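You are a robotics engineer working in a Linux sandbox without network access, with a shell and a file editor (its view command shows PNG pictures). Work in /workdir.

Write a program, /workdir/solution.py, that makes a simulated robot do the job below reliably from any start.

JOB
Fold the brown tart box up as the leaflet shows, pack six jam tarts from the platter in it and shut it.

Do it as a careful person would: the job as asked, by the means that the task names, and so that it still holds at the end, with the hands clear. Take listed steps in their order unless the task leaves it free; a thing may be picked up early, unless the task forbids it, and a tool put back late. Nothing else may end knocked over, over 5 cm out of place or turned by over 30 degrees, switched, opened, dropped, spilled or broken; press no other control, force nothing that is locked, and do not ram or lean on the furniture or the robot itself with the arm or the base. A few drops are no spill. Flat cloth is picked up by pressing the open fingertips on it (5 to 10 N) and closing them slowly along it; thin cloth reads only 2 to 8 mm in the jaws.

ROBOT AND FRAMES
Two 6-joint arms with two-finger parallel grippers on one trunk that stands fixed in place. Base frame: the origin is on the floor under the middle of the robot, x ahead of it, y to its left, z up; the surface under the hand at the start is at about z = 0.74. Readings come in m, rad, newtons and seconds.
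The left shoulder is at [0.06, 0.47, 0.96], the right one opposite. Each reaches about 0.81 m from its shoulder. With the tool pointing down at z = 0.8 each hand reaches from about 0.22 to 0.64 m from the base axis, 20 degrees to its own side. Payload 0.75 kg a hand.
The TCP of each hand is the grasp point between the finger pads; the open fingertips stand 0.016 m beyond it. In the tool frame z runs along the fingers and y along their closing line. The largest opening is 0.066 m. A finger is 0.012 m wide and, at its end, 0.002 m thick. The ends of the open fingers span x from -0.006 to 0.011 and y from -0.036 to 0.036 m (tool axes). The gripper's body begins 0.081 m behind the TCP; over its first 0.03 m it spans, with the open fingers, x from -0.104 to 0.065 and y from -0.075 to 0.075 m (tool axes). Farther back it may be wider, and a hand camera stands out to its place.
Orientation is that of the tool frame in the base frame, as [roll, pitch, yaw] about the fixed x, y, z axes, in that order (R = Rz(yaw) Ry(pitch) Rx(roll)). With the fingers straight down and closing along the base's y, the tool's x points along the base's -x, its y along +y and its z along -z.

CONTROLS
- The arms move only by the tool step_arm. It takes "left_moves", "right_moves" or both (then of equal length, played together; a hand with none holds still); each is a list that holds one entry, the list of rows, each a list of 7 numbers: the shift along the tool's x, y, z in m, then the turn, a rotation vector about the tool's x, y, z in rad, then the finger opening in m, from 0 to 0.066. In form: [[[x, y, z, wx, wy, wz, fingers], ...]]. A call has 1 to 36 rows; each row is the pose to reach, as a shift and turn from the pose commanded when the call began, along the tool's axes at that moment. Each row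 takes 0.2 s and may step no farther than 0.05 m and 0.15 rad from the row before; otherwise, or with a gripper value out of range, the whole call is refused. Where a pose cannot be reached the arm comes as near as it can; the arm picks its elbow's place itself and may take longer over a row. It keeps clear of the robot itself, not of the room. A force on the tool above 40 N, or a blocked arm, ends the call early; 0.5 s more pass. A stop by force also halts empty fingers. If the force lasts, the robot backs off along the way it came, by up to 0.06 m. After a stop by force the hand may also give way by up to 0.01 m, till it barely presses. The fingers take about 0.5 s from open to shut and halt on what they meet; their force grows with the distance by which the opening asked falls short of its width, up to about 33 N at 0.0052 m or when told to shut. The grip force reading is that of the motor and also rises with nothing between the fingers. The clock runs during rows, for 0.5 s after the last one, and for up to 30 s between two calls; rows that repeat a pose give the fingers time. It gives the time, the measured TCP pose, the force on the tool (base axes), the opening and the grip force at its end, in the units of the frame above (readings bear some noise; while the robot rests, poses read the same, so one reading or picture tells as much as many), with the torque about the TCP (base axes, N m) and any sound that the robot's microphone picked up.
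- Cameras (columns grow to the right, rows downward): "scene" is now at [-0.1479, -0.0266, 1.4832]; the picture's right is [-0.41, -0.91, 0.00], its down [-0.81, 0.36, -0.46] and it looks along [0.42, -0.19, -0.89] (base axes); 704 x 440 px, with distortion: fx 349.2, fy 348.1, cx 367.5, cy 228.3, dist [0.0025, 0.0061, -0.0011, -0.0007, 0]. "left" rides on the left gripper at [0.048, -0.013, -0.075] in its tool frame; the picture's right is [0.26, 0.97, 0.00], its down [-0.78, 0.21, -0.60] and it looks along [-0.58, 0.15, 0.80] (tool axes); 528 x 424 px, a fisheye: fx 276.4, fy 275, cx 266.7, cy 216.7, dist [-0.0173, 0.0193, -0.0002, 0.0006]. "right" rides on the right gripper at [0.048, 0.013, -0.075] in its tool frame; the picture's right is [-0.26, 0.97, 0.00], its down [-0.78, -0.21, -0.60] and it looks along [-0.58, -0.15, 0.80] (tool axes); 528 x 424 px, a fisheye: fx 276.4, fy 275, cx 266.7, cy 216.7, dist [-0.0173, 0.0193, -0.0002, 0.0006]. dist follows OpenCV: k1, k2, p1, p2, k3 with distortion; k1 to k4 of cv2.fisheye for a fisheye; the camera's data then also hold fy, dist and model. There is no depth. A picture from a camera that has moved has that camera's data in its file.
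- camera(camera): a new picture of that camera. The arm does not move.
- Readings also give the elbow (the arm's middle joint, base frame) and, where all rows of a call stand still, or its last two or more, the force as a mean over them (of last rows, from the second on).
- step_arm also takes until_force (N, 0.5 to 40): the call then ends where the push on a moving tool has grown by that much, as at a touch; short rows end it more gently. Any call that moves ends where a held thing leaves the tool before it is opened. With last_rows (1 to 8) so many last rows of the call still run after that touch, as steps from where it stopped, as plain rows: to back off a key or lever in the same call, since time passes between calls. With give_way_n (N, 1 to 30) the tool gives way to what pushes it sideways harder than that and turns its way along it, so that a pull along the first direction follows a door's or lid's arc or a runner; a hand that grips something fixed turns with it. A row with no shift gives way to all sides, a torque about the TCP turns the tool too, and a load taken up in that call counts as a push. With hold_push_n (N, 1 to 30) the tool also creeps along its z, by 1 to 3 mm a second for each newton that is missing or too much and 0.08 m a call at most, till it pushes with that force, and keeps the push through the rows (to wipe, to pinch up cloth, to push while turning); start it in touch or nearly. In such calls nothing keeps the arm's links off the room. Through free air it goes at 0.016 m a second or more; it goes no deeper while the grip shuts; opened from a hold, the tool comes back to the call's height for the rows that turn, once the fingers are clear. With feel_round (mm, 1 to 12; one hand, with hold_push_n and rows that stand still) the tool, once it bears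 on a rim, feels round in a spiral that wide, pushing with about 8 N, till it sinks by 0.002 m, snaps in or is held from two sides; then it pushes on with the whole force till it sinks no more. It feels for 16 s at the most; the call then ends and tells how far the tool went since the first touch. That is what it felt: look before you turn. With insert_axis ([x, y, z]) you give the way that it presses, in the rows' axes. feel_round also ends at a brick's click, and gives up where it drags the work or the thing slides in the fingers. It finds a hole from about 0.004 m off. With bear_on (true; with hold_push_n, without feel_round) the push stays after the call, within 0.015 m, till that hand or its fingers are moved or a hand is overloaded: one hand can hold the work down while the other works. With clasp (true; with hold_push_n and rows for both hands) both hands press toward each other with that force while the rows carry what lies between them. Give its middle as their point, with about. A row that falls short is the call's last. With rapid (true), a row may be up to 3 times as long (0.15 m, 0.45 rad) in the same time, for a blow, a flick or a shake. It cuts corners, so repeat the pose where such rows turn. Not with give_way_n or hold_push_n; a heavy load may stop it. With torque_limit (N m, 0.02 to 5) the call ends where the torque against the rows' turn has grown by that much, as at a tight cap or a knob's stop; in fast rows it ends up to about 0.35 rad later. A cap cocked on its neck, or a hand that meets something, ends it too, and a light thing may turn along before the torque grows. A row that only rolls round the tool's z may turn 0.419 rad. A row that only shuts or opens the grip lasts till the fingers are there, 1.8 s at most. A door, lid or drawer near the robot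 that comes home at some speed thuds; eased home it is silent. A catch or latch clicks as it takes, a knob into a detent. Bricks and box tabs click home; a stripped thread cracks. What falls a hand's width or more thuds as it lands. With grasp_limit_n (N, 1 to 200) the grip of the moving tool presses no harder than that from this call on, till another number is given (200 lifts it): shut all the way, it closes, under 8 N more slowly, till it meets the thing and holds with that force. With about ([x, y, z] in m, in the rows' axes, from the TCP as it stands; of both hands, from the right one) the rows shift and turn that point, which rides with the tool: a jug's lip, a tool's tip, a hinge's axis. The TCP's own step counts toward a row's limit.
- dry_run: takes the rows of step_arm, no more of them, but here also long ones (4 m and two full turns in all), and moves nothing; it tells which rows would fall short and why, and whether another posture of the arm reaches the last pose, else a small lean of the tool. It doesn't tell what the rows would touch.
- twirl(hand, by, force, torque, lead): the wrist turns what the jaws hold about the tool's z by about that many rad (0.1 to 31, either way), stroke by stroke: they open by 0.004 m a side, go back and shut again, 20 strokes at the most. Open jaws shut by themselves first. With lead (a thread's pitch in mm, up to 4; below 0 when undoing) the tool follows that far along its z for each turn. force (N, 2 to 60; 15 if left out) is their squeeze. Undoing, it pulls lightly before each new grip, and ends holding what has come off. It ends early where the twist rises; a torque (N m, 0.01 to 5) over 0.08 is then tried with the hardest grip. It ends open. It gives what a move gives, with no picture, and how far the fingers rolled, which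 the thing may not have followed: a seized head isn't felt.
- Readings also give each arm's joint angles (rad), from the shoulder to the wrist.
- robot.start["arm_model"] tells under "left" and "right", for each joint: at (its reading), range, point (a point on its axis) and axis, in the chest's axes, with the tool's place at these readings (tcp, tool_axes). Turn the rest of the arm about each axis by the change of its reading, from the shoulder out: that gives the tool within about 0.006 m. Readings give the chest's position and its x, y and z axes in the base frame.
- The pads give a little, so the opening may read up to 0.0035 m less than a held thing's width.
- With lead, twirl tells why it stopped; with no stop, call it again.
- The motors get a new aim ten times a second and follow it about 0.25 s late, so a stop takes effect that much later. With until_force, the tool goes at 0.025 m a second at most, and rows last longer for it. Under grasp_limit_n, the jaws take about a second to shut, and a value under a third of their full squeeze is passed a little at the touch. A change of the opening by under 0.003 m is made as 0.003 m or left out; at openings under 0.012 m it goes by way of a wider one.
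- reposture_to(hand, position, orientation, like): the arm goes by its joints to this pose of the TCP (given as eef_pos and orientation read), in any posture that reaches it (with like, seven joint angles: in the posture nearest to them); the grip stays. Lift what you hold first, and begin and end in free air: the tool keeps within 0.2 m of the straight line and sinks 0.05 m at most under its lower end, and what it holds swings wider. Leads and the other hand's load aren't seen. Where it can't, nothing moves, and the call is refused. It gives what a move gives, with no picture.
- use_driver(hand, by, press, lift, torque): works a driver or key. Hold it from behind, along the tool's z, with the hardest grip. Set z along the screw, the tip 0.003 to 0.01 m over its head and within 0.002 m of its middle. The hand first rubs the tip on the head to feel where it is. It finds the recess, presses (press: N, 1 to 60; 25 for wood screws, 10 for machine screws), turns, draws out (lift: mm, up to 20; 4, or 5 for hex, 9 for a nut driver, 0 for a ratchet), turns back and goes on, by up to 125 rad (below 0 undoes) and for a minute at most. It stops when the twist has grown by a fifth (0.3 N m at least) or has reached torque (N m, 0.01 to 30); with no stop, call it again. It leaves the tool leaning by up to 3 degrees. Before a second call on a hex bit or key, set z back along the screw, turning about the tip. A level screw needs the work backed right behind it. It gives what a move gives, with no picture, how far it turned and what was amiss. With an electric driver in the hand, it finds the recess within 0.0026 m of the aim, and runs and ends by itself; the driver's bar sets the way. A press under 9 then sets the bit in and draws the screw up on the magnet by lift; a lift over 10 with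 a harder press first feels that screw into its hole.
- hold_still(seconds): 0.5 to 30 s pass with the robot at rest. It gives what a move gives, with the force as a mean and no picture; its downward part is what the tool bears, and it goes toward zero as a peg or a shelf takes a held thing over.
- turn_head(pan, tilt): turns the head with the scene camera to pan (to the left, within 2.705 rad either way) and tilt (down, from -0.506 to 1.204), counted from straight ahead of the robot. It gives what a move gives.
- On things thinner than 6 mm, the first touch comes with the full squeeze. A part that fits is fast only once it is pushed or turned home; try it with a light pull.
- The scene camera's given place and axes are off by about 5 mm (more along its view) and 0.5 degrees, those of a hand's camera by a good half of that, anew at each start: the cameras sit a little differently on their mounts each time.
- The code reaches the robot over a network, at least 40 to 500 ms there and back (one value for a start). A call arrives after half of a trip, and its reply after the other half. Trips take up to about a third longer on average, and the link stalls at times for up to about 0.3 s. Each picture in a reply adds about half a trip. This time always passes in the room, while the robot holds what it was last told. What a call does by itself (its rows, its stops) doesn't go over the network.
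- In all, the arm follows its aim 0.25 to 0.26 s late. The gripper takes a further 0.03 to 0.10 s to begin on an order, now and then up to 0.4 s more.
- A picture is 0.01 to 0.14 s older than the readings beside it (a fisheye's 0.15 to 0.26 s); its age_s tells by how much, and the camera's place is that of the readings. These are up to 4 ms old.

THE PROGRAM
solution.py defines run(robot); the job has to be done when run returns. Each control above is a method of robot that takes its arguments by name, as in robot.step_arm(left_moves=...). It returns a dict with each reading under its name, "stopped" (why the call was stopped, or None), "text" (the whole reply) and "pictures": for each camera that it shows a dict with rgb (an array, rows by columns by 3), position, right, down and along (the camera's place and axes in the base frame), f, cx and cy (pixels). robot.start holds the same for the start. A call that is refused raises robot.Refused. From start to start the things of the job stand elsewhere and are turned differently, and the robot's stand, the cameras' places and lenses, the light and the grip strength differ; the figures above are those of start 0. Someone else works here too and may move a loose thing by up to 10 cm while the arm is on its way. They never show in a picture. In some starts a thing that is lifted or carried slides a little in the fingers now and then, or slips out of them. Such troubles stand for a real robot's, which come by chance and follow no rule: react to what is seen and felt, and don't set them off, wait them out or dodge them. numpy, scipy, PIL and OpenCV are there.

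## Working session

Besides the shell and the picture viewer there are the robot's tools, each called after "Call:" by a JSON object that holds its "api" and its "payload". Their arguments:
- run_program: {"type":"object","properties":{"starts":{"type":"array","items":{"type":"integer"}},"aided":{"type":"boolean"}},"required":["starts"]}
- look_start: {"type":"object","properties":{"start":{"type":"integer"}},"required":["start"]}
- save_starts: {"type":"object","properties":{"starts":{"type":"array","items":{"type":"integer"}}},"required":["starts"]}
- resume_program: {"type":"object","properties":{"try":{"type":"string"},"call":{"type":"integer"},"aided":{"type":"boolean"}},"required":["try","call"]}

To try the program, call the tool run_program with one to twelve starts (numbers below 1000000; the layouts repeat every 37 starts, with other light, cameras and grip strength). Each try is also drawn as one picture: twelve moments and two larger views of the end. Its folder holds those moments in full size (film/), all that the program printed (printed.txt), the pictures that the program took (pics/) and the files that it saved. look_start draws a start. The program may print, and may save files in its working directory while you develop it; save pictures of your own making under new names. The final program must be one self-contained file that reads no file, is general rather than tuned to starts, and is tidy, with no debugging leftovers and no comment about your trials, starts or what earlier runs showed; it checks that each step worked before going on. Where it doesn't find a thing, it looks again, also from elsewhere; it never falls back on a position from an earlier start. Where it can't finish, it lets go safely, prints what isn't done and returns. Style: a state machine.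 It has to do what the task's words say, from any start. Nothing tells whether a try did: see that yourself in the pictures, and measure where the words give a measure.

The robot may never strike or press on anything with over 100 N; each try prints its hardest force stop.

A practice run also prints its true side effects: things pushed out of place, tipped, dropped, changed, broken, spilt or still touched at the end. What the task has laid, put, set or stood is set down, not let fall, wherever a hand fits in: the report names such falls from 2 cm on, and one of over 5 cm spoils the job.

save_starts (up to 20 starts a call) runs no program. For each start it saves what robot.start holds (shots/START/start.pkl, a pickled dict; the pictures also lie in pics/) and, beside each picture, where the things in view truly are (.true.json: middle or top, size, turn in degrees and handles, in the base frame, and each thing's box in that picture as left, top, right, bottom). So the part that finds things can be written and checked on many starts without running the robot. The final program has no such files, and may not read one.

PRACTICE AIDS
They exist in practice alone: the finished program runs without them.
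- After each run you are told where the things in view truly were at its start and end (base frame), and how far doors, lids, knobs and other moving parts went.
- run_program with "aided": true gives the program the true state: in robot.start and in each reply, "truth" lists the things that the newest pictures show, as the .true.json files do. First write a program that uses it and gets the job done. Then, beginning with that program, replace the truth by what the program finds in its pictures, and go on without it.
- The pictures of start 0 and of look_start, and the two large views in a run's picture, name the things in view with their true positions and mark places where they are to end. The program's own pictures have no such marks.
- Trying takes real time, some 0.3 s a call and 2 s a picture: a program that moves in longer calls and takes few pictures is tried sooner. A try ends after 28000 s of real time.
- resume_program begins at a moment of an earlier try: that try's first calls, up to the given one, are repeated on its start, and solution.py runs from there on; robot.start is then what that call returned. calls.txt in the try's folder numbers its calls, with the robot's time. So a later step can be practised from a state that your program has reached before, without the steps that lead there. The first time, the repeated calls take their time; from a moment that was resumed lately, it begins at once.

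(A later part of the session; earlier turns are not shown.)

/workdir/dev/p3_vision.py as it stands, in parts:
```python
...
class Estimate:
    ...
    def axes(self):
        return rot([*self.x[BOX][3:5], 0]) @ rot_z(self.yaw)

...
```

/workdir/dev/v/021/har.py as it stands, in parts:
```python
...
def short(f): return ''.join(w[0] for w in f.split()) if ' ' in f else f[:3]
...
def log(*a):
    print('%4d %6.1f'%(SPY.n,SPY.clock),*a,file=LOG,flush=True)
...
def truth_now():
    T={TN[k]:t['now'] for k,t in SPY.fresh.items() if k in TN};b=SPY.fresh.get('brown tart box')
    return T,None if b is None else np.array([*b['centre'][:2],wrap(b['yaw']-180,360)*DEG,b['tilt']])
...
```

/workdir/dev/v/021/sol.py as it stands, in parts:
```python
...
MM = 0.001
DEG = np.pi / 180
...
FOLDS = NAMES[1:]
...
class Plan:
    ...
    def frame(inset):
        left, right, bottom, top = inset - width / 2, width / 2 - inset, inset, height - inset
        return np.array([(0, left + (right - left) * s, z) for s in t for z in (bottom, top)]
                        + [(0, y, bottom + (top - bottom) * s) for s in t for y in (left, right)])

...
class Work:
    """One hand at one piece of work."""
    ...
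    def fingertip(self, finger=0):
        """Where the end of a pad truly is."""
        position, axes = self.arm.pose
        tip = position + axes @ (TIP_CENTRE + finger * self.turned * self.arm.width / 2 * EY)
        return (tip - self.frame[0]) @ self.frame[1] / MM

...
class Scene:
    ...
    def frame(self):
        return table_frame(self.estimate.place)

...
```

```bash
cd /workdir && cat dev/har.py mk.py; cat dev/ed.py; ls runs/165_start94 runs/165_start94/pics | head -30; ls runs/165_start94/pics | wc -l; sed -n 1,5p runs/165_start94/calls.txt | cut -c1-300
```

```text
"""Practice harness: logs, records pictures, saves and restores checkpoints."""
import os,sys,pickle,glob,time,traceback,zlib
import sol
from sol import *
np.set_printoptions(precision=1,suppress=True,linewidth=220)
TN={'left side':'far side','right side':'near side','left front ear':'far front ear','right front ear':'near front ear','left back ear':'far back ear','right back ear':'near back ear','front wall':'front','wall top':'top','inner wall':'inner','back wall':'back','lid':'lid','lid flap':'flap','left lid wing':'far wing','right lid wing':'near wing'}
def short(f): return ''.join(w[0] for w in f.split()) if ' ' in f else f[:3]
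LOG=None
def log(*a):
    print('%4d %6.1f'%(SPY.n,SPY.clock),*a,file=LOG,flush=True)
class Spy:
    def __init__(s,robot,n=0):
        s._r=robot;s.n=n;s.start=robot.start;s.Refused=robot.Refused;s.truth={};s.fresh={};s.tarts=[];s.datas={};s.note(robot.start)
    def note(s,r):
        s.last=r;s.clock=r.get('clock',getattr(s,'clock',0))
        if r.get('pictures') and r.get('truth'):
            for t in r['truth']:
                k=t['name'].replace('brown tart box ','');s.truth[k]=t;s.fresh[k]=t
            s.tarts=[t['centre'] for t in r['truth'] if t['name']=='jam tart']
    def __getattr__(s,k):
        f=getattr(s._r,k)
        def g(**a):
            try: r=f(**a)
            except s.Refused as e: s.n+=1;log('   REFUSED',k,e);raise
            s.n+=1;s.note(r)
            if k=='camera': s.datas[a['camera']]=r['pictures'][a['camera']]
            ex=[l[:160] for l in r['text'].split('\n') if any(w in l for w in('sound','click','thud','stopped','reach','heard'))]
            if ex: log('   !',k,ex)
            return r
        return g
def truth_now():
    T={TN[k]:t['now'] for k,t in SPY.fresh.items() if k in TN};b=SPY.fresh.get('brown tart box')
    return T,None if b is None else np.array([*b['centre'][:2],wrap(b['yaw']-180,360)*DEG,b['tilt']])
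def T(tag='',cams=('scene','right','left'),need=('top','inner','front')):
    SPY.fresh={}
    for c in cams:
        SPY.camera(camera=c);A,b=truth_now()
        if all(k in A for k in need): break
    log('  TRUE',tag,' '.join(short(f)+'%.0f'%v for f,v in A.items()),'' if b is None else b/[MM,MM,DEG,1]);return A
def patch():
    opic=Rig.picture
    def picture(self,camera):
        p=opic(self,camera);d=dict(SPY.datas[camera]);d.pop('rgb')
        p.rec=dict(camera=camera,data=d,n=SPY.n,joints=p.joints,tool=None if camera=='scene' else self.arms[camera].tool_reading,palette=self.palettes[camera],width=None if camera=='scene' else self.arms[camera].width,tarts=SPY.tarts)
        pickle.dump(p.rec,open('rec/p%04d.pkl'%SPY.n,'wb'));return p
    Rig.picture=picture
    ofit=Fit.__init__
    def fit(self,e,pictures):
        before=e.angles;p0=e.place;ofit(self,e,pictures);T,b=truth_now();A=e.angles
        pickle.dump(dict(prior=self.prior,x=e.x,cov=e.cov,pics=[p.rec['n'] for p in pictures],T=T,box=b),open('rec/f%04d_%d.pkl'%(SPY.n,len(glob.glob('rec/f%04d*'%SPY.n))),'wb'))
        s=' '.join(short(f)+'%.0f'%A[f]+('/%.0f'%T[f] if f in T else '')+('*' if f in T and abs(T[f]-A[f])>5 else '') for f in FOLDS if abs(A[f])>2.5 or abs(T.get(f,0))>2.5)
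        log('  fit',''.join(p.camera[0] for p in pictures),(self.agreement()*100).round(),'at',e.place/[MM,MM,DEG],'err',None if b is None else (e.place-b[:3])/[MM,MM,DEG],'TILT %.0f'%b[3] if b is not None and b[3] else '',s)
    Fit.__init__=fit
    olook=Scene.look
    def look(self,*a,**k): SPY.fresh={};return olook(self,*a,**k)
    Scene.look=look
    odo=Work.do
    def do(self,holds,*a,**k):
        try: return odo(self,holds,*a,**k)
        finally:
            f=[f for f in traceback.extract_stack()[:-1] if f.name not in('do','carry','arrive')][-1]
            log('    do',self.hand[0],f.name,f.lineno,'miss',self.fingertip()-self.last.middle,'w %.1f/%.0f'%(self.width,self.last.grip),'sq %.0f'%self.arm.squeeze,'F',(self.frame[1].T@self.arm.force).round())
    Work.do=do
    def logged(name):
        f=getattr(sol,name)
        def g(*a,**k):
            log(' >',name,*[x for x in a if isinstance(x,(int,float,str))],*[x*1000 for x in a if isinstance(x,np.ndarray)]);r=f(*a,**k)
            if isinstance(r,(bool,int,np.ndarray)): log(' <',name,r*1000 if isinstance(r,np.ndarray) else r,*([np.array(min(SPY.tarts,key=lambda t:np.linalg.norm(t-r)))*1000] if name=='spot_tart' and SPY.tarts else []))
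            return r
        setattr(sol,name,g)
    for name in 'push_aside move_box calibrate pinch_up crease_side sweep_ear hold_box_down squeeze_ear break_front_crease curl_inner_wall break_back_crease roll_front_wall latch_front_wall fold_by_grip hem_wing swing_lid_over tuck_flap press_lid_home move_tart spot_tart'.split():
        if hasattr(sol,name): logged(name)
    sol.print=lambda *a:(log('PRINT',*a),print(*a))
def key(r): return '%.1f_%08x'%(r['clock'],zlib.crc32(repr([list(r[h+'_joint angles']) for h in HANDS]).encode()))
def stages():
    S={k:v for k,v in vars(sol).items() if isinstance(v,Stage)}
    for k,d in vars(sol).items():
        if isinstance(d,dict) and k!='__builtins__': S.update({'%s%s'%(k,j):v for j,v in d.items() if isinstance(v,Stage)})
    return S
def save(job):
    sc=job.scene;stage=sc.stage;sc.stage=next((k for k,v in stages().items() if v is stage),None);sc.rig.robot=None
    try: pickle.dump((SPY.n,job),open('ck/%04d_%.1f_%s.pkl'%(SPY.n,SPY.clock,job.state.__name__),'wb'))
    finally: sc.stage=stage;sc.rig.robot=SPY
def rebuild(d,now):
    n=max(int(l.split()[0]) for l in open(d+'/log.txt') if l.split()[2:3]==['=='] and float(l.split()[1])<now+0.2)
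    _,job=pickle.load(open(sorted(glob.glob(d+'/ck/*.pkl'))[0],'rb'));sc=job.scene;sc.rig.robot=SPY;SPY.n=n
    f=pickle.load(open([f for f in sorted(glob.glob(d+'/rec/f*.pkl')) if int(os.path.basename(f)[1:5])<=n][-1],'rb'))
    e=sc.estimate;e.x,e.cov=f['x'],f['cov'];e.last_seen=e.angles;sc.rig.take(SPY.start)
    for h in HANDS: sc.rig.arms[h].restart();sc.rig.arms[h].grip=sc.rig.arms[h].width
    for h in HANDS: sc.rig.reposture(h,PARK[h])
    sc.see_things(sc.rig.picture('scene'));sc.look();job.state=close_front;log('rebuilt',d,n);return job
def main(robot,until=None,hook=None,source='*'):
    global SPY,LOG
    os.makedirs('ck',exist_ok=True);os.makedirs('rec',exist_ok=True);LOG=open('log.txt','w');SPY=Spy(robot);patch()
    if robot.start['clock']>0:
        start=os.getcwd().split('_start')[-1]
        now=robot.start['clock'];files=[f for f in sorted(glob.glob('/workdir/runs/%s_start%s/ck/*.pkl'%(source,start))) if -0.2<now-float(os.path.basename(f).split('_')[1])<4]
        if files:
            files.sort(key=lambda f:(f.split('/')[3],float(os.path.basename(f).split('_')[1]),os.path.getmtime(f)))
            SPY.n,job=pickle.load(open(files[-1],'rb'));sc=job.scene;sc.rig.robot=SPY;sc.stage=stages().get(sc.stage);log('resumed',files[-1],now)
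        else: job=rebuild('/workdir/runs/136_start'+start,now)
        job.runs={s:0 for s in STATES_OF_JOB}
    else: job=Job(SPY)
    if hook: hook(job)
    while job.state:
        save(job);log('==',job.state.__name__)
        if until and until(job): log('stopped by harness');return
        try: job.step()
        except Exception: log(traceback.format_exc());raise
    log('END')
"""python mk.py ['until expr'] ['hook code'] : writes a practice solution.py that runs the present sources under the harness"""
import glob,os,sys,shutil
n=len(glob.glob('/workdir/dev/v/*'));d='/workdir/dev/v/%03d'%n;os.makedirs(d)
os.system('python /workdir/build.py %s/sol.py'%d);[shutil.copy(f,d) for f in ['/workdir/dev/har.py']+glob.glob('/workdir/dev/x[0-9]*.py')]
until=sys.argv[1] if len(sys.argv)>1 and sys.argv[1] else 'False';hook=sys.argv[2] if len(sys.argv)>2 else 'pass'
open('/workdir/solution.py','w').write('import sys\nsys.path.insert(0,%r)\nimport har,sol\nfrom sol import *\ndef hook(job):\n    scene=job.scene\n    %s\ndef run(robot):\n    har.main(robot,lambda job: %s,hook)\n'%(d,hook.replace('\n','\n    '),until));print(d)
def sub(p,a,b,n=1):
    p='/workdir/src/'+[f for f in __import__('os').listdir('/workdir/src') if f.startswith(p)][0]
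    s=open(p).read();assert s.count(a)>=1,(p,a);open(p,'w').write(s.replace(a,b) if n==0 else s.replace(a,b,n))
def between(p,a,b,new):
    p='/workdir/src/'+[f for f in __import__('os').listdir('/workdir/src') if f.startswith(p)][0]
    s=open(p).read();i=s.index(a);j=s.index(b,i) if b else len(s);open(p,'w').write(s[:i]+new+s[j:])
runs/165_start94:
calls.txt
film
film.png
pics
printed.txt
solution.py

runs/165_start94/pics:
000_left.json
000_left.png
000_right.json
000_right.png
000_scene.json
000_scene.png
005_scene.json
005_scene.png
007_scene.json
007_scene.png
009_scene.json
009_scene.png
010_right.json
010_right.png
012_scene.json
012_scene.png
013_right.json
013_right.png
015_scene.json
015_scene.png
016_right.json
404
1 1.8 s reposture_to
2 3.9 s reposture_to
3 5.2 s turn_head
4 5.6 s camera
5 8.5 s turn_head
```

```bash
cd /workdir && cat src/e_estimate.py | sed -n 1,200p
```

```text
# ---------------------------------------------------------------- the estimate

SCENE = slice(0, 6)
OFFSETS = {"left": slice(6, 12), "right": slice(20, 26)}
FLEX = {"left": slice(12, 14), "right": slice(26, 28)}
MOUNT = {"left": slice(14, 20), "right": slice(28, 34)}
BOX = slice(34, 37)                         # x, y and yaw
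ANGLE = {name: BOX.stop + i for i, name in enumerate(FOLDS)}
STATES = BOX.stop + len(FOLDS)
JITTER = np.array([0.5 * MM] * 3 + [0.15 * DEG] * 3)        # what the model misses of a hand camera's pose
# The outline of a finger's end as the hand's camera sees it: tool x and z, in the plane of its pad.
FINGER_BESIDE_CAMERA = np.array([(19.2, -11.5), (9.3, 16.2), (-1.0, 16.3), (-2.4, 2.8)]) * MM
FINGER_ACROSS = np.array([(14.6, -1.3), (9.3, 16.2), (-1.0, 16.3), (-3.7, 4.1)]) * MM


class Estimate:
    """A Kalman filter over the cameras' and joints' errors, the box's pose and its folds."""

    def __init__(self):
        self.x = np.zeros(STATES)
        spread = np.full(STATES, 0.3 * DEG)
        spread[SCENE] = [6 * MM] * 3 + [0.6 * DEG] * 3
        for hand in HANDS:
            spread[OFFSETS[hand]] = np.array([1.5, 1, 1, 4, 2, 2]) * DEG
            spread[FLEX[hand]] = 0.05 * DEG
            self.x[FLEX[hand]] = np.array([0.01, -0.12]) * DEG
            spread[MOUNT[hand]] = [2.5 * MM] * 3 + [0.3 * DEG] * 3
        self.cov = np.diag(spread ** 2)
        self.last_seen = self.angles

    def joint_error(self, hand, q):
        error = self.x[OFFSETS[hand]].copy()
        error[1:3] += self.x[FLEX[hand]] * gravity_torque(hand, q)[1:3]
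        return error

    def true_joints(self, hand, reading):
        return reading + self.joint_error(hand, reading)

    def reading_for(self, hand, q):
        return q - self.joint_error(hand, q - self.x[OFFSETS[hand]])

    def place_camera(self, picture, jitter=np.zeros(6)):
        """Sets the picture's true pose; returns how its shift and turn follow the states."""
        follow = np.zeros((6, STATES))
        eye, axes = picture.mount
        if picture.camera == "scene":
            eye, axes = eye + self.x[SCENE][:3], rot(self.x[SCENE][3:]) @ axes
            follow[:, SCENE] = np.eye(6)
        else:
            hand = picture.camera
            tcp, tool, points, joint_axes = chain(hand, self.true_joints(hand, picture.joints))
            mount = self.x[MOUNT[hand]]
            eye, axes = tcp + tool @ (eye + mount[:3]), tool @ rot(mount[3:]) @ axes
            jacobian = np.r_[cross(joint_axes, eye - points).T, joint_axes.T]
            follow[:, OFFSETS[hand]] = jacobian
            follow[:, FLEX[hand]] = (jacobian * gravity_torque(hand, picture.joints))[:, 1:3]
            follow[:, MOUNT[hand]] = np.kron(np.eye(2), tool)
        picture.eye, picture.axes = eye + jitter[:3], rot(jitter[3:]) @ axes
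        return follow

    def fit_fingers(self, picture, width):
        """Learns how a hand's camera sits from where it sees the fingertips; returns how many it saw."""
        hand, mount = picture.camera, MOUNT[picture.camera]
        found = 0
        for side, outline in ((-SIDE[hand], FINGER_BESIDE_CAMERA), (SIDE[hand], FINGER_ACROSS)):
            corners = np.insert(outline, 1, side * width / 2, axis=1)

            def seen(error):
                picture.eye, picture.axes = picture.mount[0] + error[:3], rot(error[3:]) @ picture.mount[1]
                return picture.project(corners)

            pixels = seen(self.x[mount])
            along = np.linspace(0.1, 0.9, 9)[:, None]
            points = np.concatenate([a + (b - a) * along for a, b in zip(pixels, pixels[1:])])
            normals = np.repeat(unit(np.diff(pixels, axis=0))[:, ::-1] * [1, -1], len(along), axis=0)
            normals *= np.sign(((points - (pixels[0] + pixels[3]) / 2) * normals).sum(1))[:, None]
            shift, score = np.zeros(2), 0
            for reach, step, layer, most in ((28, 1, picture.light, 0.7), (1.5, 0.15, np.exp(picture.light), 255)):
                grid = shift + np.array(list(itertools.product(np.arange(-reach, reach + step / 2, step), repeat=2)))
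                spots = points + grid[:, None]
                scores = np.clip(read_map(layer, spots + step ** 0.2 * 1.4 * normals)
                                 - read_map(layer, spots - step ** 0.2 * 1.4 * normals), 0, most).mean(1)
                shift, score = grid[scores.argmax()], score or scores.max()
            if score < 0.55:
                continue
            jacobian = np.zeros((2, STATES))
            jacobian[:, mount] = np.column_stack([(seen(self.x[mount] + 1e-5 * e) - pixels)[1:3].mean(0) / 1e-5
                                                  for e in np.eye(6)])
            gain = self.cov @ jacobian.T @ np.linalg.inv(jacobian @ self.cov @ jacobian.T + 0.7 ** 2 * np.eye(2))
            self.x += gain @ shift
            self.cov -= gain @ jacobian @ self.cov
            found += 1
        self.place_camera(picture)
        return found

    @property
    def place(self):
        """The box's x, y and yaw."""
        return self.x[BOX].copy()

    @property
    def angles(self):
        """The folds in degrees."""
        return {name: self.x[ANGLE[name]] / DEG for name in FOLDS}

    def doubt(self, fold):
        return np.sqrt(self.cov[ANGLE[fold], ANGLE[fold]]) / DEG

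    def poses(self):
        return panel_poses(table_frame(self.place), self.angles)

    def forget(self, index, value, spread):
        self.x[index] = value
        self.cov[index, :] = self.cov[:, index] = 0
        self.cov[index, index] = spread ** 2

    def expect(self, fold, angle, spread):
        self.forget(ANGLE[fold], angle * DEG, spread * DEG)

    def doubt_folds(self):
        """After a step has gone wrong, its folds may be anywhere between what was seen and what was expected."""
        for fold, angle in self.angles.items():
            seen = self.last_seen[fold]
            self.expect(fold, (angle + seen) / 2, abs(angle - seen) / 3 + max(self.doubt(fold), 2))

    def put_box(self, place, spread):
        for k, value, s in zip(range(BOX.start, BOX.stop), place, (spread, spread, 4 * spread)):
            self.forget(k, value, s)

    def loosen_box(self, spread):
        self.cov[BOX, BOX] += np.diag([spread, spread, 4 * spread]) ** 2


# ---------------------------------------------------------------- fitting the box to pictures

class Sight:
    """The box's edges as one picture should show them."""

    def __init__(self, estimate, picture, panels=NAMES, jitter=np.zeros(6)):
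        self.picture, self.follow = picture, estimate.place_camera(picture, jitter)
        self.poses, self.origin = estimate.poses(), table_frame(estimate.place)[0]
        bend = np.r_[np.pi, estimate.x[BOX.stop:]][EDGE_FOLD]
        index = np.flatnonzero(np.isin(EDGE_PANEL, [NAMES.index(name) for name in panels]) & (bend > 25 * DEG))
        turn, shift = (np.array([self.poses[name][k] for name in NAMES])[EDGE_PANEL[index]] for k in (0, 1))
        middle = np.einsum("nij,nj->ni", turn, EDGE_POINT[index]) + shift
        outward = np.einsum("nij,nj->ni", turn, EDGE_NORMAL[index])
        side = np.sign(((picture.eye - middle) * turn[:, :, 2]).sum(1))[:, None]
        face, bend = turn[:, :, 2] * side, bend[index, None]
        valley = (EDGE_FOLD[index, None] > 0) & (side > 0)
        points = middle + HALF_CARD * (face - valley * np.tan(np.minimum(bend, 2.1) / 2) * outward)
        corner = np.where(valley, points, middle + HALF_CARD * (np.cos(bend) * face + np.sin(bend) * outward))
        distance = np.linalg.norm(points - picture.eye, axis=1)
        pixels = picture.project(points)
        along = picture.project(points + cross(outward, face) * MM) - pixels
        normal = unit(along)[:, ::-1] * [1, -1]
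        scale = ((picture.project(points + outward * MM) - pixels) * normal).sum(1)
        normal *= np.sign(scale)[:, None]
        rim = np.clip(((picture.project(corner) - pixels) * normal).sum(1), 0, 14)
        seen = (abs(scale) > 0.1 * picture.focal[0] * MM / distance) & (read_map(picture.inside, pixels) > 0.99)
        seen &= first_hit(self.poses, picture.eye, unit(points - picture.eye)) > distance - 2 * MM
        self.index, self.points, self.pixels, self.along, self.normal, self.rim, self.distance = (
            part[seen] for part in (index, points, pixels, along, normal, rim, distance))
        beyond = picture.rays(self.pixels + self.normal * (self.rim + 2.5)[:, None])
        self.outline = np.isinf(first_hit(self.poses, picture.eye, beyond))
        self.crease = EDGE_FOLD[self.index] > 0
        # Points that lie close together in the picture, or on one long edge, tell little more than one would.
        numbers = EDGE_NUMBER[self.index]
        self.weight = (np.minimum(1, np.linalg.norm(self.along, axis=1) * 1.5)
                       / np.sqrt(np.maximum(1, np.bincount(numbers)[numbers] / 8))
                       * np.where(self.crease & ~self.outline, 0.5, 1))

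    def jacobian(self):
        """How far each point moves along its normal, in pixels, per state and per jitter of the camera."""
        slope = np.stack([((self.picture.project(self.points + 1e-5 * e) - self.pixels) * self.normal).sum(1) / 1e-5
                          for e in np.eye(3)], 1)
        by_camera = -np.c_[slope, cross(self.points - self.picture.eye, slope)]
        jacobian = by_camera @ self.follow
        jacobian[:, BOX] = np.c_[slope[:, :2], cross(self.points - self.origin, slope)[:, 2]]
        for fold in FOLDS:
            (r, t), panel = self.poses[fold], PANELS[fold]
            rows = np.isin(EDGE_PANEL[self.index], [NAMES.index(name) for name in carried_by(fold)])
            jacobian[rows, ANGLE[fold]] = cross(self.points[rows] - t - r @ panel.pivot, slope[rows]) @ r @ panel.axis
        return jacobian, by_camera

    def evidence(self, offsets):
        """How much the picture speaks for (up to 1) or against each edge point at offsets along its normal."""
        picture, rim = self.picture, self.rim[:, None]

        def at(layer, outward):
            spots = self.pixels[:, None] + self.normal[:, None] * (offsets + outward)[..., None]
            return sum(read_map(layer, spots + self.along[:, None] * k) for k in (-2.2, 0, 2.2)) / 3

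        inner, outer = at(picture.card, -2.0), at(picture.card, rim + 1.5)
        colour = np.minimum(at(picture.card, rim - 1.5), inner + 0.2) - outer
        light = (abs(at(picture.light, -1.2) - at(picture.light, np.minimum(1.2, rim / 2)))
                 + abs(at(picture.light, np.maximum(rim - 1.2, rim / 2)) - at(picture.light, rim + 1.2))) / 0.35
        light = light / np.hypot(1, light / 1.2) * ramp(inner, 0.25, 0.6)
        strength = np.where(self.outline[:, None], 1.2 * colour + 0.25 * light,
                            np.maximum(0.8 * light * ramp(outer, 0.1, 0.5), 0.5 * colour))
        clear = np.minimum(at(picture.clear, -2.0), at(picture.clear, rim + 2)) > 0.9
```

```bash
cd /workdir && ls runs/165_start94/film; awk '$2>560 && $2<790' runs/165_start94/calls.txt | awk '{printf "%s:%s:%s  ", $1,$2,substr($4,1,4)}'; echo; ls runs/165_start94/pics | grep png | awk -F_ '$1>330 && $1<470' | tr '\n' ' '; grep -c "slid off the inner" runs/15[79]_*/printed.txt runs/165_*/printed.txt | tr '\n' ' '
```

```text
00_0s.png
01_255s.png
02_448s.png
03_596s.png
04_799s.png
05_883s.png
06_1057s.png
07_1146s.png
08_1262s.png
09_1314s.png
10_1343s.png
11_1406s.png
316:560.1:step  317:562.4:step  318:565.0:step  319:565.2:came  320:565.7:came  321:571.0:step  322:571.3:came  323:571.8:came  324:574.4:step  325:575.6:step  326:576.8:step  327:578.0:step  328:579.2:step  329:581.8:step  330:586.6:step  331:589.2:step  332:589.6:came  333:590.1:came  334:595.8:step  335:596.0:came  336:596.6:came  337:599.3:step  338:600.5:step  339:601.7:step  340:602.9:step  341:604.2:step  342:606.3:step  343:608.9:step  344:611.5:step  345:611.8:came  346:612.2:came  347:616.8:step  348:617.1:came  349:617.6:came  350:619.5:step  351:621.5:step  352:629.6:step  353:631.0:step  354:633.6:step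  355:634.0:came  356:634.5:came  357:640.8:step  358:641.2:came  359:641.7:came  360:643.9:step  361:645.1:step  362:646.3:step  363:647.6:step  364:648.8:step  365:650.8:step  366:652.4:step  367:658.2:step  368:658.5:came  369:658.9:came  370:661.7:step  371:662.9:step  372:664.1:step  373:665.3:step  374:666.5:step  375:671.1:step  376:672.9:step  377:676.4:step  378:678.6:step  379:681.6:step  380:684.6:step  381:687.6:step  382:688.7:repo  383:689.7:repo  384:690.0:came  385:696.3:step  386:698.2:step  387:698.5:came  388:698.9:came  389:703.2:step  390:705.2:step  391:706.8:step  392:712.3:step  393:712.6:came  394:713.1:came  395:715.6:step  396:716.8:step  397:718.1:step  398:719.3:step  399:720.7:step  400:725.3:step  401:727.1:step  402:730.5:step  403:732.8:step  404:735.8:step  405:738.8:step  406:741.9:step  407:742.9:repo  408:744.0:repo  409:744.3:came  410:751.3:step  411:753.1:step  412:753.4:came  413:753.9:came  414:758.2:step  415:759.4:step  416:760.6:step  417:761.8:step  418:763.0:step  419:765.0:step  420:766.6:step  421:771.7:step  422:772.0:came  423:772.5:came  424:775.3:step  425:779.9:step  426:781.7:step  427:785.1:step  428:787.4:step  
331_right.png 333_scene.png 334_right.png 342_scene.png 343_right.png 345_scene.png 346_right.png 355_scene.png 356_right.png 358_scene.png 359_right.png 368_scene.png 369_right.png 371_scene.png 372_right.png 378_scene.png 379_right.png 381_scene.png 382_right.png 391_scene.png 392_left.png 407_scene.png 410_scene.png 411_right.png 416_scene.png 417_left.png 432_scene.png 435_scene.png 436_right.png 445_scene.png 446_left.png 457_scene.png 460_scene.png 461_right.png 466_scene.png 467_right.png 469_scene.png runs/157_start102/printed.txt:1 runs/157_start105/printed.txt:0 runs/157_start111/printed.txt:0 runs/157_start75/printed.txt:0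 runs/157_start78/printed.txt:1 runs/157_start81/printed.txt:0 runs/157_start84/printed.txt:0 runs/157_start87/printed.txt:0 runs/157_start90/printed.txt:1 runs/157_start93/printed.txt:0 runs/157_start96/printed.txt:1 runs/157_start99/printed.txt:0 runs/159_start104/printed.txt:1 runs/159_start107/printed.txt:1 runs/159_start109/printed.txt:0 runs/159_start76/printed.txt:1 runs/159_start77/printed.txt:0 runs/159_start79/printed.txt:0 runs/159_start80/printed.txt:0 runs/159_start82/printed.txt:0 runs/159_start83/printed.txt:0 runs/159_start85/printed.txt:0 runs/159_start86/printed.txt:0 runs/159_start88/printed.txt:1 runs/165_start101/printed.txt:0 runs/165_start103/printed.txt:1 runs/165_start106/printed.txt:2 runs/165_start108/printed.txt:1 runs/165_start110/printed.txt:2 runs/165_start89/printed.txt:0 runs/165_start91/printed.txt:2 runs/165_start92/printed.txt:1 runs/165_start94/printed.txt:12 runs/165_start95/printed.txt:0 runs/165_start97/printed.txt:0 runs/165_start98/printed.txt:0 
```

```bash
cd /workdir && nproc; ls runs/1[4-6]*/ck/*close_front* 2>/dev/null | awk -F/ '{print $2, $4}' | awk '{a[$1]=a[$1]" "$2} END{for(k in a) print k a[k]}' | sort | sed 's/_close_front.pkl//g'; grep -l "slid off the inner" runs/1[3-6]*/log.txt
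```

```text
2
141_start27 0301_496.2
141_start3 0329_525.8
141_start9 0355_531.5
143_start14 0357_566.5
143_start27 0295_496.8
143_start30 0293_540.1
143_start9 0363_536.6
145_start0 0426_737.1
145_start33 0446_867.7 0496_983.0 0515_1018.0
147_start10 0347_533.4
147_start11 0342_645.0
147_start12 0367_733.2
147_start13 0367_614.7 0405_693.5
147_start19 0434_714.9 0473_793.3 0482_816.0
147_start34 0350_656.5
147_start4 0311_549.2
147_start7 0309_503.2
151_start15 0341_570.7 0369_626.4
151_start16 0350_596.6
151_start18 0350_564.2
151_start2 0376_581.7 0402_630.4
151_start20 0292_486.5 0316_536.8
151_start21 0297_567.6
151_start22 0359_579.4 0398_646.5 0424_699.7
151_start33 0503_957.4 0507_977.3 0510_993.4 0513_1011.2 0516_1027.9
151_start5 0342_596.4
151_start6 0325_554.8
151_start8 0350_536.6 0387_603.3
152_start0 0456_821.1 0491_887.3 0538_989.3
152_start17 0375_544.4 0398_586.2 0447_685.2
152_start23 0346_514.3
152_start24 0353_618.2 0376_666.5
152_start25 0415_667.4
152_start28 0364_525.4
152_start29 0291_472.3
152_start31 0313_603.0
152_start32 0317_553.0 0342_599.5
152_start33 0578_1066.5 0582_1085.4 0585_1099.7 0588_1113.4 0591_1127.0 0594_1140.8 0597_1153.9 0600_1167.0 0603_1180.7 0606_1192.8
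152_start5 0341_568.5 0366_620.3
155_start26 0312_558.3
155_start33 0445_843.2
155_start35 0326_519.2
155_start36 0347_527.4
155_start49 0375_658.2 0399_708.6
155_start50 0458_713.1 0487_767.7
155_start56 0421_681.1 0457_747.0 0486_801.7 0508_853.1 0538_914.5 0568_981.4
155_start67 0343_600.5 0385_678.6
155_start68 0335_661.9 0363_721.6
155_start69 0312_499.7 0340_549.7
runs/151_start15/log.txt
runs/151_start2/log.txt
runs/151_start20/log.txt
runs/151_start22/log.txt
runs/151_start8/log.txt
runs/152_start0/log.txt
runs/152_start17/log.txt
runs/152_start24/log.txt
runs/152_start32/log.txt
runs/152_start5/log.txt
runs/155_start49/log.txt
runs/155_start50/log.txt
runs/155_start56/log.txt
runs/155_start67/log.txt
runs/155_start68/log.txt
runs/155_start69/log.txt
```

```bash
cd /workdir && sed -n '/^def break_front_crease/,$p' src/k_tray.py; grep -n "def curl" -A32 src/k_tray.py | head -5
```

```text
def break_front_crease(scene, most=52):
    """Tips the box up by a side wall while the front wall is held down, so that this then stands off the table."""
    hold_box_down(scene, PIN_CREASE.pick(scene)[1])
    (s, lean), reach = FRONT_CREASE.pick(scene)
    work, side = Work(scene, reach), SIDES[s] + " side"
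    first = tipped_forward(s, lean, 0, min(76, scene.angles[side] + 8))
    work.approach(first.opened(28).drawn_back(50))
    work.arrive(first.opened(28))
    work.take_card(first)
    scene.expect({"front": (20, 9), "top": (2, 3), side: (scene.angles[side], 3),
                  **{ear_name(k, 1): (scene.angles[ear_name(k, 1)], 4) for k in SIDES}})
    work.carry([tipped_forward(s, lean, a) for a in [*steps(0, most, 4), most, *steps(most, 24, 5)]], 14)
    scene.let_box_go()
    work.carry([tipped_forward(s, lean, a) for a in steps(24, 0, 4)] + [first], 14)
    work.let_go(28, 50)
    scene.park("left")
    scene.look("right", 6 * MM)


def curl_holds(front, most=118, out=20):
    """From astride the raised front flap: clamping its inner wall and folding that over on the table."""
    seam, slant = Seam(-30, FRONT_Y, EY), front + out
    crease, down, up = seam.point(0, 1.5) + 49.8 * seam.toward(front), seam.point(49.8, 1.5), seam.point(46, 14)
    wide, radius = 37.3 * cosd(slant) + 5 * sind(slant) + 9, 39.3 - 37.3 * sind(slant)
    along, closing = -seam.toward(90 - out), seam.toward(-out)
    start = crease + 4 * seam.toward(front) + 3.5 * seam.toward(front + 90)
    end = crease - radius * along - 1.5 * closing
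    clamp = [Hold(start + (end - start) * t * t, along, closing, wide + (3 - wide) * t, -1,
                  grip=max(0, wide - (3 + wide) * t)) for t in np.linspace(0, 1, 8)]
    fold = ([seam.on_flap(90 - out + (10 + out) * t, radius, crease + (down - crease) * t, push=12 * t)
             for t in steps(0, 1, 1 / 6)]
            + [seam.on_flap(a, radius, down, push=12) for a in [100, 100, *steps(100, most, 5), most, most]])
    back = [seam.on_flap(most + (105 - most) * t, radius, down + (up - down) * t * t) for t in steps(0, 1, 1 / 6)]
    return clamp, fold, back


def curl_reach():
    clamp, fold, _ = curl_holds(24)
    return Reach("right", [clamp[0].drawn_back(50), clamp[0], fold[3], fold[-1]])


def curl_inner_wall(scene):
    work = Work(scene, curl_reach())
    work.approach(curl_holds(scene.angles["front"])[0][0].drawn_back(50))
    clamp, fold, back = curl_holds(scene.angles["front"])
    work.arrive(clamp[0])
    scene.expect({"front": (15, 5), "top": (1, 2), "inner": (50, 14)})
    if work.clamp(clamp[1:]):
        work.do(fold + back, rest=0)
    work.let_go(22, 65)
    scene.look("right", 8 * MM)


def tipped_back(ear, angle, side=80):
    hold = on_panel("near front ear", {"near side": side, "near front ear": ear}, (-SIDE_X - 18, EAR_Y + 30, 0),
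                    (cosd(12), -sind(12), 0), push=np.interp(angle, (68, 82), (0, 16)))
    return hold.swung((0, BACK_Y, 1.5), EX, angle).moved(np.interp(angle, (0, 15, 65, 80), (0, 2, 2, 0)) * EZ)


def back_crease_reach():
    first = tipped_back(63, 0, 71).opened(24)
    return Reach("right", [first.drawn_back(70), first, tipped_back(63, 46), tipped_back(63, 92)])


def break_back_crease(scene, most=92):
    """Tips the tray up over its back crease by a front ear, so that the lid stands off the table."""
    def first():
        return tipped_back(scene.angles["near front ear"], 0, scene.angles["near side"])

    work = Work(scene, back_crease_reach())
    work.approach(first().opened(24).drawn_back(70))
    ear = scene.angles["near front ear"]
    work.do([first().opened(24)], rest=0)
    work.take_card(first())
    scene.expect({"back": (24, 9), "lid": (-1, 4), "near front ear": (ear, 4),
                  "near side": (scene.angles["near side"], 4)})
    work.carry([tipped_back(ear, a) for a in [*steps(0, most, 5), most, most, *steps(most, 0, 6)]])
    work.let_go()
    scene.look("right", 8 * MM)
255:def curl_holds(front, most=118, out=20):
256-    """From astride the raised front flap: clamping its inner wall and folding that over on the table."""
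257-    seam, slant = Seam(-30, FRONT_Y, EY), front + out
258-    crease, down, up = seam.point(0, 1.5) + 49.8 * seam.toward(front), seam.point(49.8, 1.5), seam.point(46, 14)
259-    wide, radius = 37.3 * cosd(slant) + 5 * sind(slant) + 9, 39.3 - 37.3 * sind(slant)
```

```bash
cd /workdir && cat > dev/x23.py <<'EOF'
"""Logs the true folds after each part of the roll."""
import har,sol,traceback
from sol import *
def watch(cams=('scene','left')):
    odo=Work.do
    def do(self,holds,*a,**k):
        f=[f for f in traceback.extract_stack()[:-1] if f.name not in('do','carry','arrive')][-1]
        r=odo(self,holds,*a,**k)
        if 'roll' in f.name and self.hand=='left' and k.get('rest',1)==1:
            har.SPY.fresh={}
            for c in cams: har.SPY.camera(camera=c)
            A,b=har.truth_now()
            har.log('  TRUE',' '.join(har.short(n)+'%.0f'%A[n] for n in FOLDS if n in A and 'wing' not in n and n not in('lid','flap') and 'back' not in n),'tip',self.fingertip(1),'aim',self.last.middle+self.last.width/2*self.last.axes[:,1],'' if b is None else (b-np.r_[self.frame[0][:2],np.arctan2(self.frame[1][1,0],self.frame[1][0,0]),0])/[MM,MM,DEG,1])
        return r
    Work.do=do
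EOF
python mk.py "job.state is latch_front or job.runs[close_front]>=2 and job.state is close_front" "import x23; x23.watch()"; for r in 155_start56 155_start67 152_start0; do echo == $r; grep -n -B3 -A22 "> roll_front_wall" runs/$r/log.txt | grep -E "fit|do l|PRINT|==" | cut -c1-190 | head -32; done
```

```text
/workdir/dev/v/022
== 155_start56
296- 432  701.5   fit sr [99. 84.] at [ 426.4 -189.4  -15.3] err [6.4 2.6 0.7]  fro13 inn59 bac24/24 fs69/69 ffe62/62 fbe88/87 ns71 nfe62 nbe86/87
297- 432  701.5   fit sr [99. 82.] at [ 426.4 -189.4  -15.3] err [6.4 2.6 0.7]  fro13 inn59 bac24/24 fs69/69 ffe62/62 fbe88/87 ns71 nfe62 nbe86/87 nw-4
299- 435  704.1   fit sr [99. 70.] at [ 426.4 -189.2  -15.3] err [6.4 2.8 0.7]  fro13 inn58 bac24/24 fs69/69 ffe62/62 fbe88/87 ns71 nfe62 nbe86/87
300- 435  704.1   fit sr [99. 69.] at [ 426.5 -189.2  -15.3] err [6.5 2.8 0.7]  fro13 inn58 bac24/24 fs69/69 ffe62/62 fbe88/87 ns71 nfe62 nbe86/87 nw-5
304- 445  720.1   fit sl [99. 87.] at [ 426.8 -190.6  -15.3] err [5.8 2.4 0.7]  fro13/13 top1/3 inn58/57 bac24/24 fs69/74* ffe62 fbe88/87 ns71 nfe62/63 nbe86
305- 445  720.1   fit sl [99. 87.] at [ 426.8 -190.5  -15.3] err [5.8 2.5 0.7]  fro13/13 top1/3 inn58/57 bac24/24 fs74/74 ffe58 fbe88/87 ns71 nfe62/63 nbe86
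306- 445  720.1   fit sl [99. 87.] at [ 426.8 -190.6  -15.3] err [5.8 2.4 0.7]  fro13/13 top1/3 inn58/57 bac24/24 fs69/74* ffe65 fbe88/87 ns71 nfe62/63 nbe86
307- 446  723.9     do l roll_front_wall 2216 miss [-0.4 -1.6 -1.2] w 65.8/66 sq 0 F [-3.  2.  2.]
308- 448  729.5     do l roll_front_wall 2219 miss [ 1.7  3.1 -1.8] w 66.0/66 sq 1 F [-3.  7.  4.]
310- 450  734.5     do l roll_front_wall 2225 miss [-3.6  1.2 -7. ] w 42.5/42 sq 0 F [-5.  6.  2.]
311- 451  736.5     do l roll_front_wall 2225 miss [-5.3 -0.2 -9.2] w 42.5/41 sq 0 F [-5.  4.  1.]
312- 452  739.4     do l let_go 1386 miss [ 0.2 -0.2 -0.8] w 65.5/66 sq 0 F [ 4. -4. -2.]
313- 452  739.4 PRINT Trying again, as the left hand slid off the inner wall.
314- 457  747.0   fit s [91.] at [ 422.5 -191.   -14.8] err [6.5 3.  0.2]  fro27 top8 inn64/58* bac24/24 fs69/71 ffe64/62 fbe88/87 ns71/72 nfe64/63 nbe86
315- 457  747.0 == break_creases
316- 457  747.0 == close_front
318- 461  754.8   fit sr [98. 70.] at [ 423.1 -191.6  -14.4] err [7.1 2.4 0.6]  fro22 top5 inn57 bac23/24 fs69/71 ffe64/62 fbe88/87 ns70 nfe64 nbe87/86
319- 461  754.8   fit sr [98. 69.] at [ 423.2 -191.7  -14.3] err [7.2 2.3 0.7]  fro22 top5 inn57 bac23/24 fs69/71 ffe65/62 fbe88/87 ns70 nfe64 nbe87/86 nw-12
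323- 471  772.4   fit sl [98. 93.] at [ 423.3 -191.4  -14.6] err [6.3 2.6 0.4]  fro23 top5/2 inn55/58 bac24/24 fs71/74 ffe63/62 fbe88/87 ns70 nfe63/63 nbe87
324- 472  775.2     do l roll_front_wall 2216 miss [ 0.  -0.8  0.5] w 65.5/66 sq 0 F [-3.  2.  1.]
325- 477  784.0     do l roll_front_wall 2219 miss [ 0.7  2.7 -1.8] w 66.0/66 sq 1 F [-3.  7.  4.]
327- 479  789.1     do l roll_front_wall 2225 miss [-2.5  3.3 -4.9] w 42.5/42 sq 1 F [-6.  8.  4.]
328- 480  791.2     do l roll_front_wall 2225 miss [-5.7  0.2 -9. ] w 42.0/41 sq 0 F [-4.  5.  2.]
329- 481  794.1     do l let_go 1386 miss [0.5 0.9 0.3] w 66.0/66 sq 0 F [ 4. -4. -1.]
330- 481  794.1 PRINT Trying again, as the left hand slid off the inner wall.
331- 486  801.7   fit s [90.] at [ 418.4 -192.8  -13.8] err [6.4 3.2 0.2]  fro31 top9 inn63/61 bac23/23 fs71/71 ffe65/62 fbe88/87 ns70/72 nfe65/63 nbe87/86
332- 486  801.7 == break_creases
333- 486  801.7 == close_front
335- 490  809.4   fit sr [97. 72.] at [ 419.1 -193.2  -13.5] err [7.1 2.8 0.5]  fro27 top7 inn57 bac22/23 fs71/71 ffe64/62 fbe87/87 ns70 nfe63 nbe87/86
336- 490  809.4   fit sr [96. 72.] at [ 419.2 -193.2  -13.5] err [7.2 2.8 0.5]  fro27 top7 inn57 bac22/23 fs71/71 ffe64/62 fbe87/87 ns70 nfe64 nbe87/86 nw-4
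340- 496  822.8   fit sl [97. 90.] at [ 419.1 -193.1  -13.6] err [6.1 2.9 0.4]  fro28 top4/2 inn58/61 bac23/23 fs71/74 ffe63/62 fbe87/87 ns70 nfe63/63 nbe87
341- 496  822.8   fit sl [97. 90.] at [ 419.  -193.   -13.6] err [6.  3.  0.4]  fro28 top4/2 inn59/61 bac23/23 fs72/74 ffe63/62 fbe88/87 ns70 nfe63/63 nbe87
== 155_start67
254- 356  624.2   fit sr [97. 69.] at [ 416.3 -190.3   -7.7] err [6.3 1.7 0.3]  fro13 inn58 bac25/23 fs67/66 ffe63/63 fbe86/85 ns70 nfe66 nbe91/90
255- 356  624.2   fit sr [97. 69.] at [ 416.3 -190.3   -7.7] err [6.3 1.7 0.3]  fro13 inn58 bac25/23 fs67/66 ffe63/63 fbe86/85 ns70 nfe66 nbe91/90 nw-5
257- 359  627.4   fit sr [97. 87.] at [ 416.2 -190.2   -7.9] err [6.2 1.8 0.1]  fro13/13 inn58 bac25/23 fs67/66 ffe63/63 fbe86/85 ns70 nfe66 nbe91/90
261- 369  643.5   fit sl [99. 92.] at [ 414.4 -189.8   -8.8] err [3.4 1.2 0.2]  fro13/13 inn58/57 bac25/23 fs67/73* ffe63/63 fbe86/85 ns70 nfe66/66 nbe91
262- 369  643.5   fit sl [99. 94.] at [ 414.4 -189.8   -8.8] err [3.4 1.2 0.2]  fro13/13 inn58/57 bac25/23 fs67/73* ffe69/63* fbe86/85 ns70 nfe66/66 nbe91
263- 370  646.8     do l roll_front_wall 2216 miss [-0.8 -0.5 -1.6] w 66.0/66 sq 0 F [-2.  2.  1.]
264- 375  656.1     do l roll_front_wall 2219 miss [ 1.3  2.4 -2.2] w 66.0/66 sq 0 F [-3.  8.  4.]
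266- 377  661.3     do l roll_front_wall 2225 miss [-0.1  2.4 -4.1] w 42.9/42 sq 1 F [-5.  8.  4.]
267- 378  663.4     do l roll_front_wall 2225 miss [ 0.7  2.2 -0.5] w 41.3/41 sq 3 F [-7. 11.  9.]
268- 379  668.1     do l roll_front_wall 2225 miss [-5.6  2.1 -8.3] w 65.3/66 sq 0 F [ 3. -5. -2.]
269- 380  670.8     do l let_go 1386 miss [-0.1 -0.9  0.7] w 65.3/66 sq 0 F [ 3. -4. -2.]
270- 380  670.8 PRINT Trying again, as the left hand slid off the inner wall.
271- 385  678.6   fit s [95.] at [ 409.2 -188.5   -8.3] err [ 3.2  4.5 -0.3]  fro35 top13/0* inn71/64* bac25/23 fs67/71 ffe67/64 fbe85/85 ns72 nfe66/66 nbe91
272- 385  678.6 == break_creases
273- 385  678.6 == close_front
275- 389  686.5   fit sr [98. 70.] at [ 411.  -190.5   -7.6] err [5.  2.5 0.4]  fro31/31 top18 inn80 bac23/23 fs67/71 ffe67/64 fbe86/85 ns71 nfe67 nbe91/90
279- 399  703.2   fit sl [97. 93.] at [ 410.2 -190.4   -7.9] err [6.2 2.6 0.1]  fro31/31 top4/0 inn61/64 bac23/23 fs68/74* ffe75/64* fbe85/85 ns70/70 nfe67/66 nbe90
280- 400  706.3     do l roll_front_wall 2216 miss [ 2.4  0.2 -0.4] w 65.3/66 sq 0 F [-3.  2.  1.]
281- 405  715.4     do l roll_front_wall 2219 miss [-0.9  0.2 -1. ] w 65.7/66 sq 1 F [-3.  8.  4.]
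283- 407  720.5     do l roll_front_wall 2225 miss [-2.5  1.3 -0. ] w 42.6/42 sq 2 F [-5.  9.  7.]
284- 408  722.6     do l roll_front_wall 2225 miss [-1.7 -0.7 -0.1] w 42.2/41 sq 0 F [-4.  5.  6.]
285- 409  727.4     do l roll_front_wall 2225 miss [-1.1 -1.2  1.8] w 66.0/66 sq 1 F [ 3. -5.  2.]
286- 410  732.1     do l roll_front_wall 2225 miss [-2.8 -2.7  0.9] w 34.0/34 sq 1 F [-3.  5.  5.]
287- 411  737.2     do l roll_front_wall 2231 miss [-1.4 -6.   5.2] w 15.2/10 sq 10 F [-1.  2.  6.]
288- 412  740.0     do l roll_front_wall 2233 miss [-2.1 -2.4 -2. ] w 11.2/0 sq 22 F [-0.  1.  5.]
289- 413  741.9     do l roll_front_wall 2236 miss [-2.4 -1.6 -2.4] w 9.9/0 sq 22 F [-0.  1.  6.]
292- 415  745.8 == latch_front
294- 418  748.2   fit sr [95. 72.] at [ 411.  -190.8   -7. ] err [6.  2.2 1. ] TILT 2 fro90/91 top55/58 inn123/121 bac23 fs89/91 ffe90/90 fbe85/85 ns86/88 nfe90/90 nbe91/90
295- 418  748.2   fit sr [95. 71.] at [ 411.  -190.8   -7.1] err [6.  2.2 0.9] TILT 2 fro90/91 top55/58 inn123/121 bac23 fla7 fs89/91 ffe90/90 fbe85/85 ns86/88 nfe90/90 nbe91/90
296- 418  748.2   fit sr [94. 71.] at [ 411.  -190.7   -7.1] err [6.  2.3 0.9] TILT 2 fro90/91 top55/58 inn123/121 bac23 fs89/91 ffe90/90 fbe82/85 ns86/88 nfe90/90 nbe91/90
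== 152_start0
368- 467  840.1   fit sr [93. 96.] at [ 398.2 -206.1  -14.8] err [-6.8 -4.1 -0.8]  fro13/13 top2/3 inn59/58 bac26/24 fs70 ffe62/61 fbe88 ns65/65 nfe63/62 nbe87/88
369- 467  840.1   fit sr [92. 92.] at [ 398.2 -206.1  -14.8] err [-6.8 -4.1 -0.8]  fro13/13 top2/3 inn59/58 bac26/24 fs70 ffe126/61* fbe88 ns65/65 nfe63/62 nbe87/88
371- 470  846.2   fit sr [98. 89.] at [ 397.6 -206.7  -14.7] err [-7.4 -4.7 -0.7]  fro13 inn59 bac26/24 fs70/70 ffe62/61 fbe88/87 ns65 nfe63 nbe87/88
372- 470  846.2   fit sr [98. 83.] at [ 397.5 -206.5  -14.7] err [-7.5 -4.5 -0.7]  fro13 inn59 bac26/24 fs70/70 ffe62/61 fbe88/87 ns65 nfe92 nbe87/88
376- 480  863.2   fit sl [99. 94.] at [ 397.9 -206.2  -15.1] err [-6.1 -5.2 -1.1]  fro14/13 top2/3 inn59/58 bac25/24 fs70/74 ffe62 fbe88/87 ns64 nfe63/62 nbe87
377- 480  863.2   fit sl [99. 94.] at [ 397.9 -206.2  -15.1] err [-6.1 -5.2 -1.1]  fro14/13 top2/3 inn59/58 bac25/24 fs70/74 ffe60 fbe88/87 ns64 nfe63/62 nbe87
378- 481  866.5     do l roll_front_wall 2204 miss [-1.6 -0.9 -0.3] w 66.0/66 sq 0 F [-3.  3.  2.]
379- 483  872.2     do l roll_front_wall 2207 miss [ 0.1  2.2 -2.9] w 66.0/66 sq 0 F [-4.  8.  4.]
381- 485  877.4     do l roll_front_wall 2213 miss [-3.   2.9 -6. ] w 41.8/42 sq 2 F [-8.  9.  5.]
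382- 486  879.6     do l roll_front_wall 2213 miss [-7.2 -0.7 -8.7] w 41.6/41 sq 0 F [-5.  5.  2.]
383- 486  879.6 PRINT Trying again, as the left hand slid off the inner wall.
384- 491  887.3   fit s [95.] at [ 401.7 -218.6  -22.2] err [-6.3 -3.6 -1.2]  fro26/25 top4/2 inn58/61 bac23/21 lid-4 fs69/71 ffe63 fbe87/87 ns68/65 nfe65/62 nbe87
385- 491  887.3 == break_creases
386- 491  887.3 == close_front
388- 495  895.7   fit sr [97. 92.] at [ 401.5 -220.   -22.1] err [-6.5 -5.  -1.1]  fro26 top3 inn59 bac23/21 lid-4/-3 fs68/71 ffe64/61 fbe87/87 ns68 nfe64 nbe88/88
389- 495  895.7   fit sr [98. 92.] at [ 401.6 -220.   -22.1] err [-6.4 -5.  -1.1]  fro26 top4 inn59 bac23/21 lid-4/-3 fs68/71 ffe65/61 fbe87/87 ns68 nfe65 nbe88/88
393- 505  913.8   fit sl [98. 94.] at [ 400.  -218.2  -22.3] err [-6.  -4.2 -1.3]  fro26 inn62/61 bac22/21 lid-4 fs69/74* ffe64/61 fbe87/87 ns67 nfe63/62 nbe87
394- 506  916.8     do l roll_front_wall 2204 miss [ 0.1 -0.9 -0.8] w 65.6/66 sq 0 F [-4.  3.  2.]
395- 508  922.5     do l roll_front_wall 2207 miss [-0.6  0.6 -1.4] w 65.6/66 sq 0 F [-5.  7.  5.]
397- 510  927.5     do l roll_front_wall 2213 miss [-2.4  3.  -2.9] w 42.4/42 sq 2 F [-9.  9.  7.]
398- 511  929.6     do l roll_front_wall 2213 miss [-1.7 -1.2 -1. ] w 42.2/41 sq 1 F [-6.  5.  6.]
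399- 512  934.4     do l roll_front_wall 2213 miss [-0.3 -2.6  3.2] w 65.4/66 sq 1 F [ 3. -2.  3.]
400- 513  939.1     do l roll_front_wall 2213 miss [-1.1 -2.9  1.4] w 34.2/34 sq 1 F [-5.  4.  6.]
401- 514  944.2     do l roll_front_wall 2218 miss [-0.  -5.8  3.9] w 16.6/10 sq 9 F [-1.  0.  6.]
402- 515  947.2     do l roll_front_wall 2220 miss [-2.7 -4.3 -2. ] w 12.6/0 sq 33 F [-2.  2.  6.]
403- 516  949.1     do l roll_front_wall 2223 miss [-2.9 -3.  -2.1] w 10.2/0 sq 33 F [-3.  2.  8.]
406- 518  953.0 == latch_front
408- 521  955.4   fit sr [97. 70.] at [ 404.5 -221.3  -20.9] err [-3.5 -6.3  1.1] TILT 4 fro90/91 top55/57 inn123/122 bac23 lid-4 fs91/91 ffe90/90 fbe87/87 ns88/90 nfe90/90 nbe87/88
409- 521  955.4   fit sr [99. 53.] at [ 402.8 -222.9  -19.8] err [-5.2 -7.9  2.2] TILT 4 fro90/91 top55/57 inn143/122* bac22 lid-4 fs88/91 ffe89/90 fbe87/87 ns88/90 nfe90/90 nbe87/88
435- 548 1011.9   fit sr [87. 97.] at [ 398.6 -202.1  -15.1] err [-6.4 -4.1 -1.1]  fro52 top19 inn85 bac24/25 lid-4/-2 fs71/72 ffe75/72 fbe86/87 fw3/0 ns71 nfe77 nbe87/88 nw38
437- 551 1015.2   fit sr [89. 78.] at [ 398.3 -202.   -15.1] err [-6.7 -4.  -1.1]  fro51 top19 inn86 bac24/25 lid-4/-2 fs71/72 ffe75/72 fbe87/87 fw3/0 ns71 nfe77 nbe87/88 nw38
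441- 559 1029.3   fit sl [89. 60.] at [ 397.8 -201.4  -15.3] err [-5.2 -4.4 -1.3]  fro52/49 top16/30* inn88/70* bac24/25 lid-4 fs71/75 ffe75 fbe86/87 fw3 ns71/71 nfe77/73 nbe86 nw37
```

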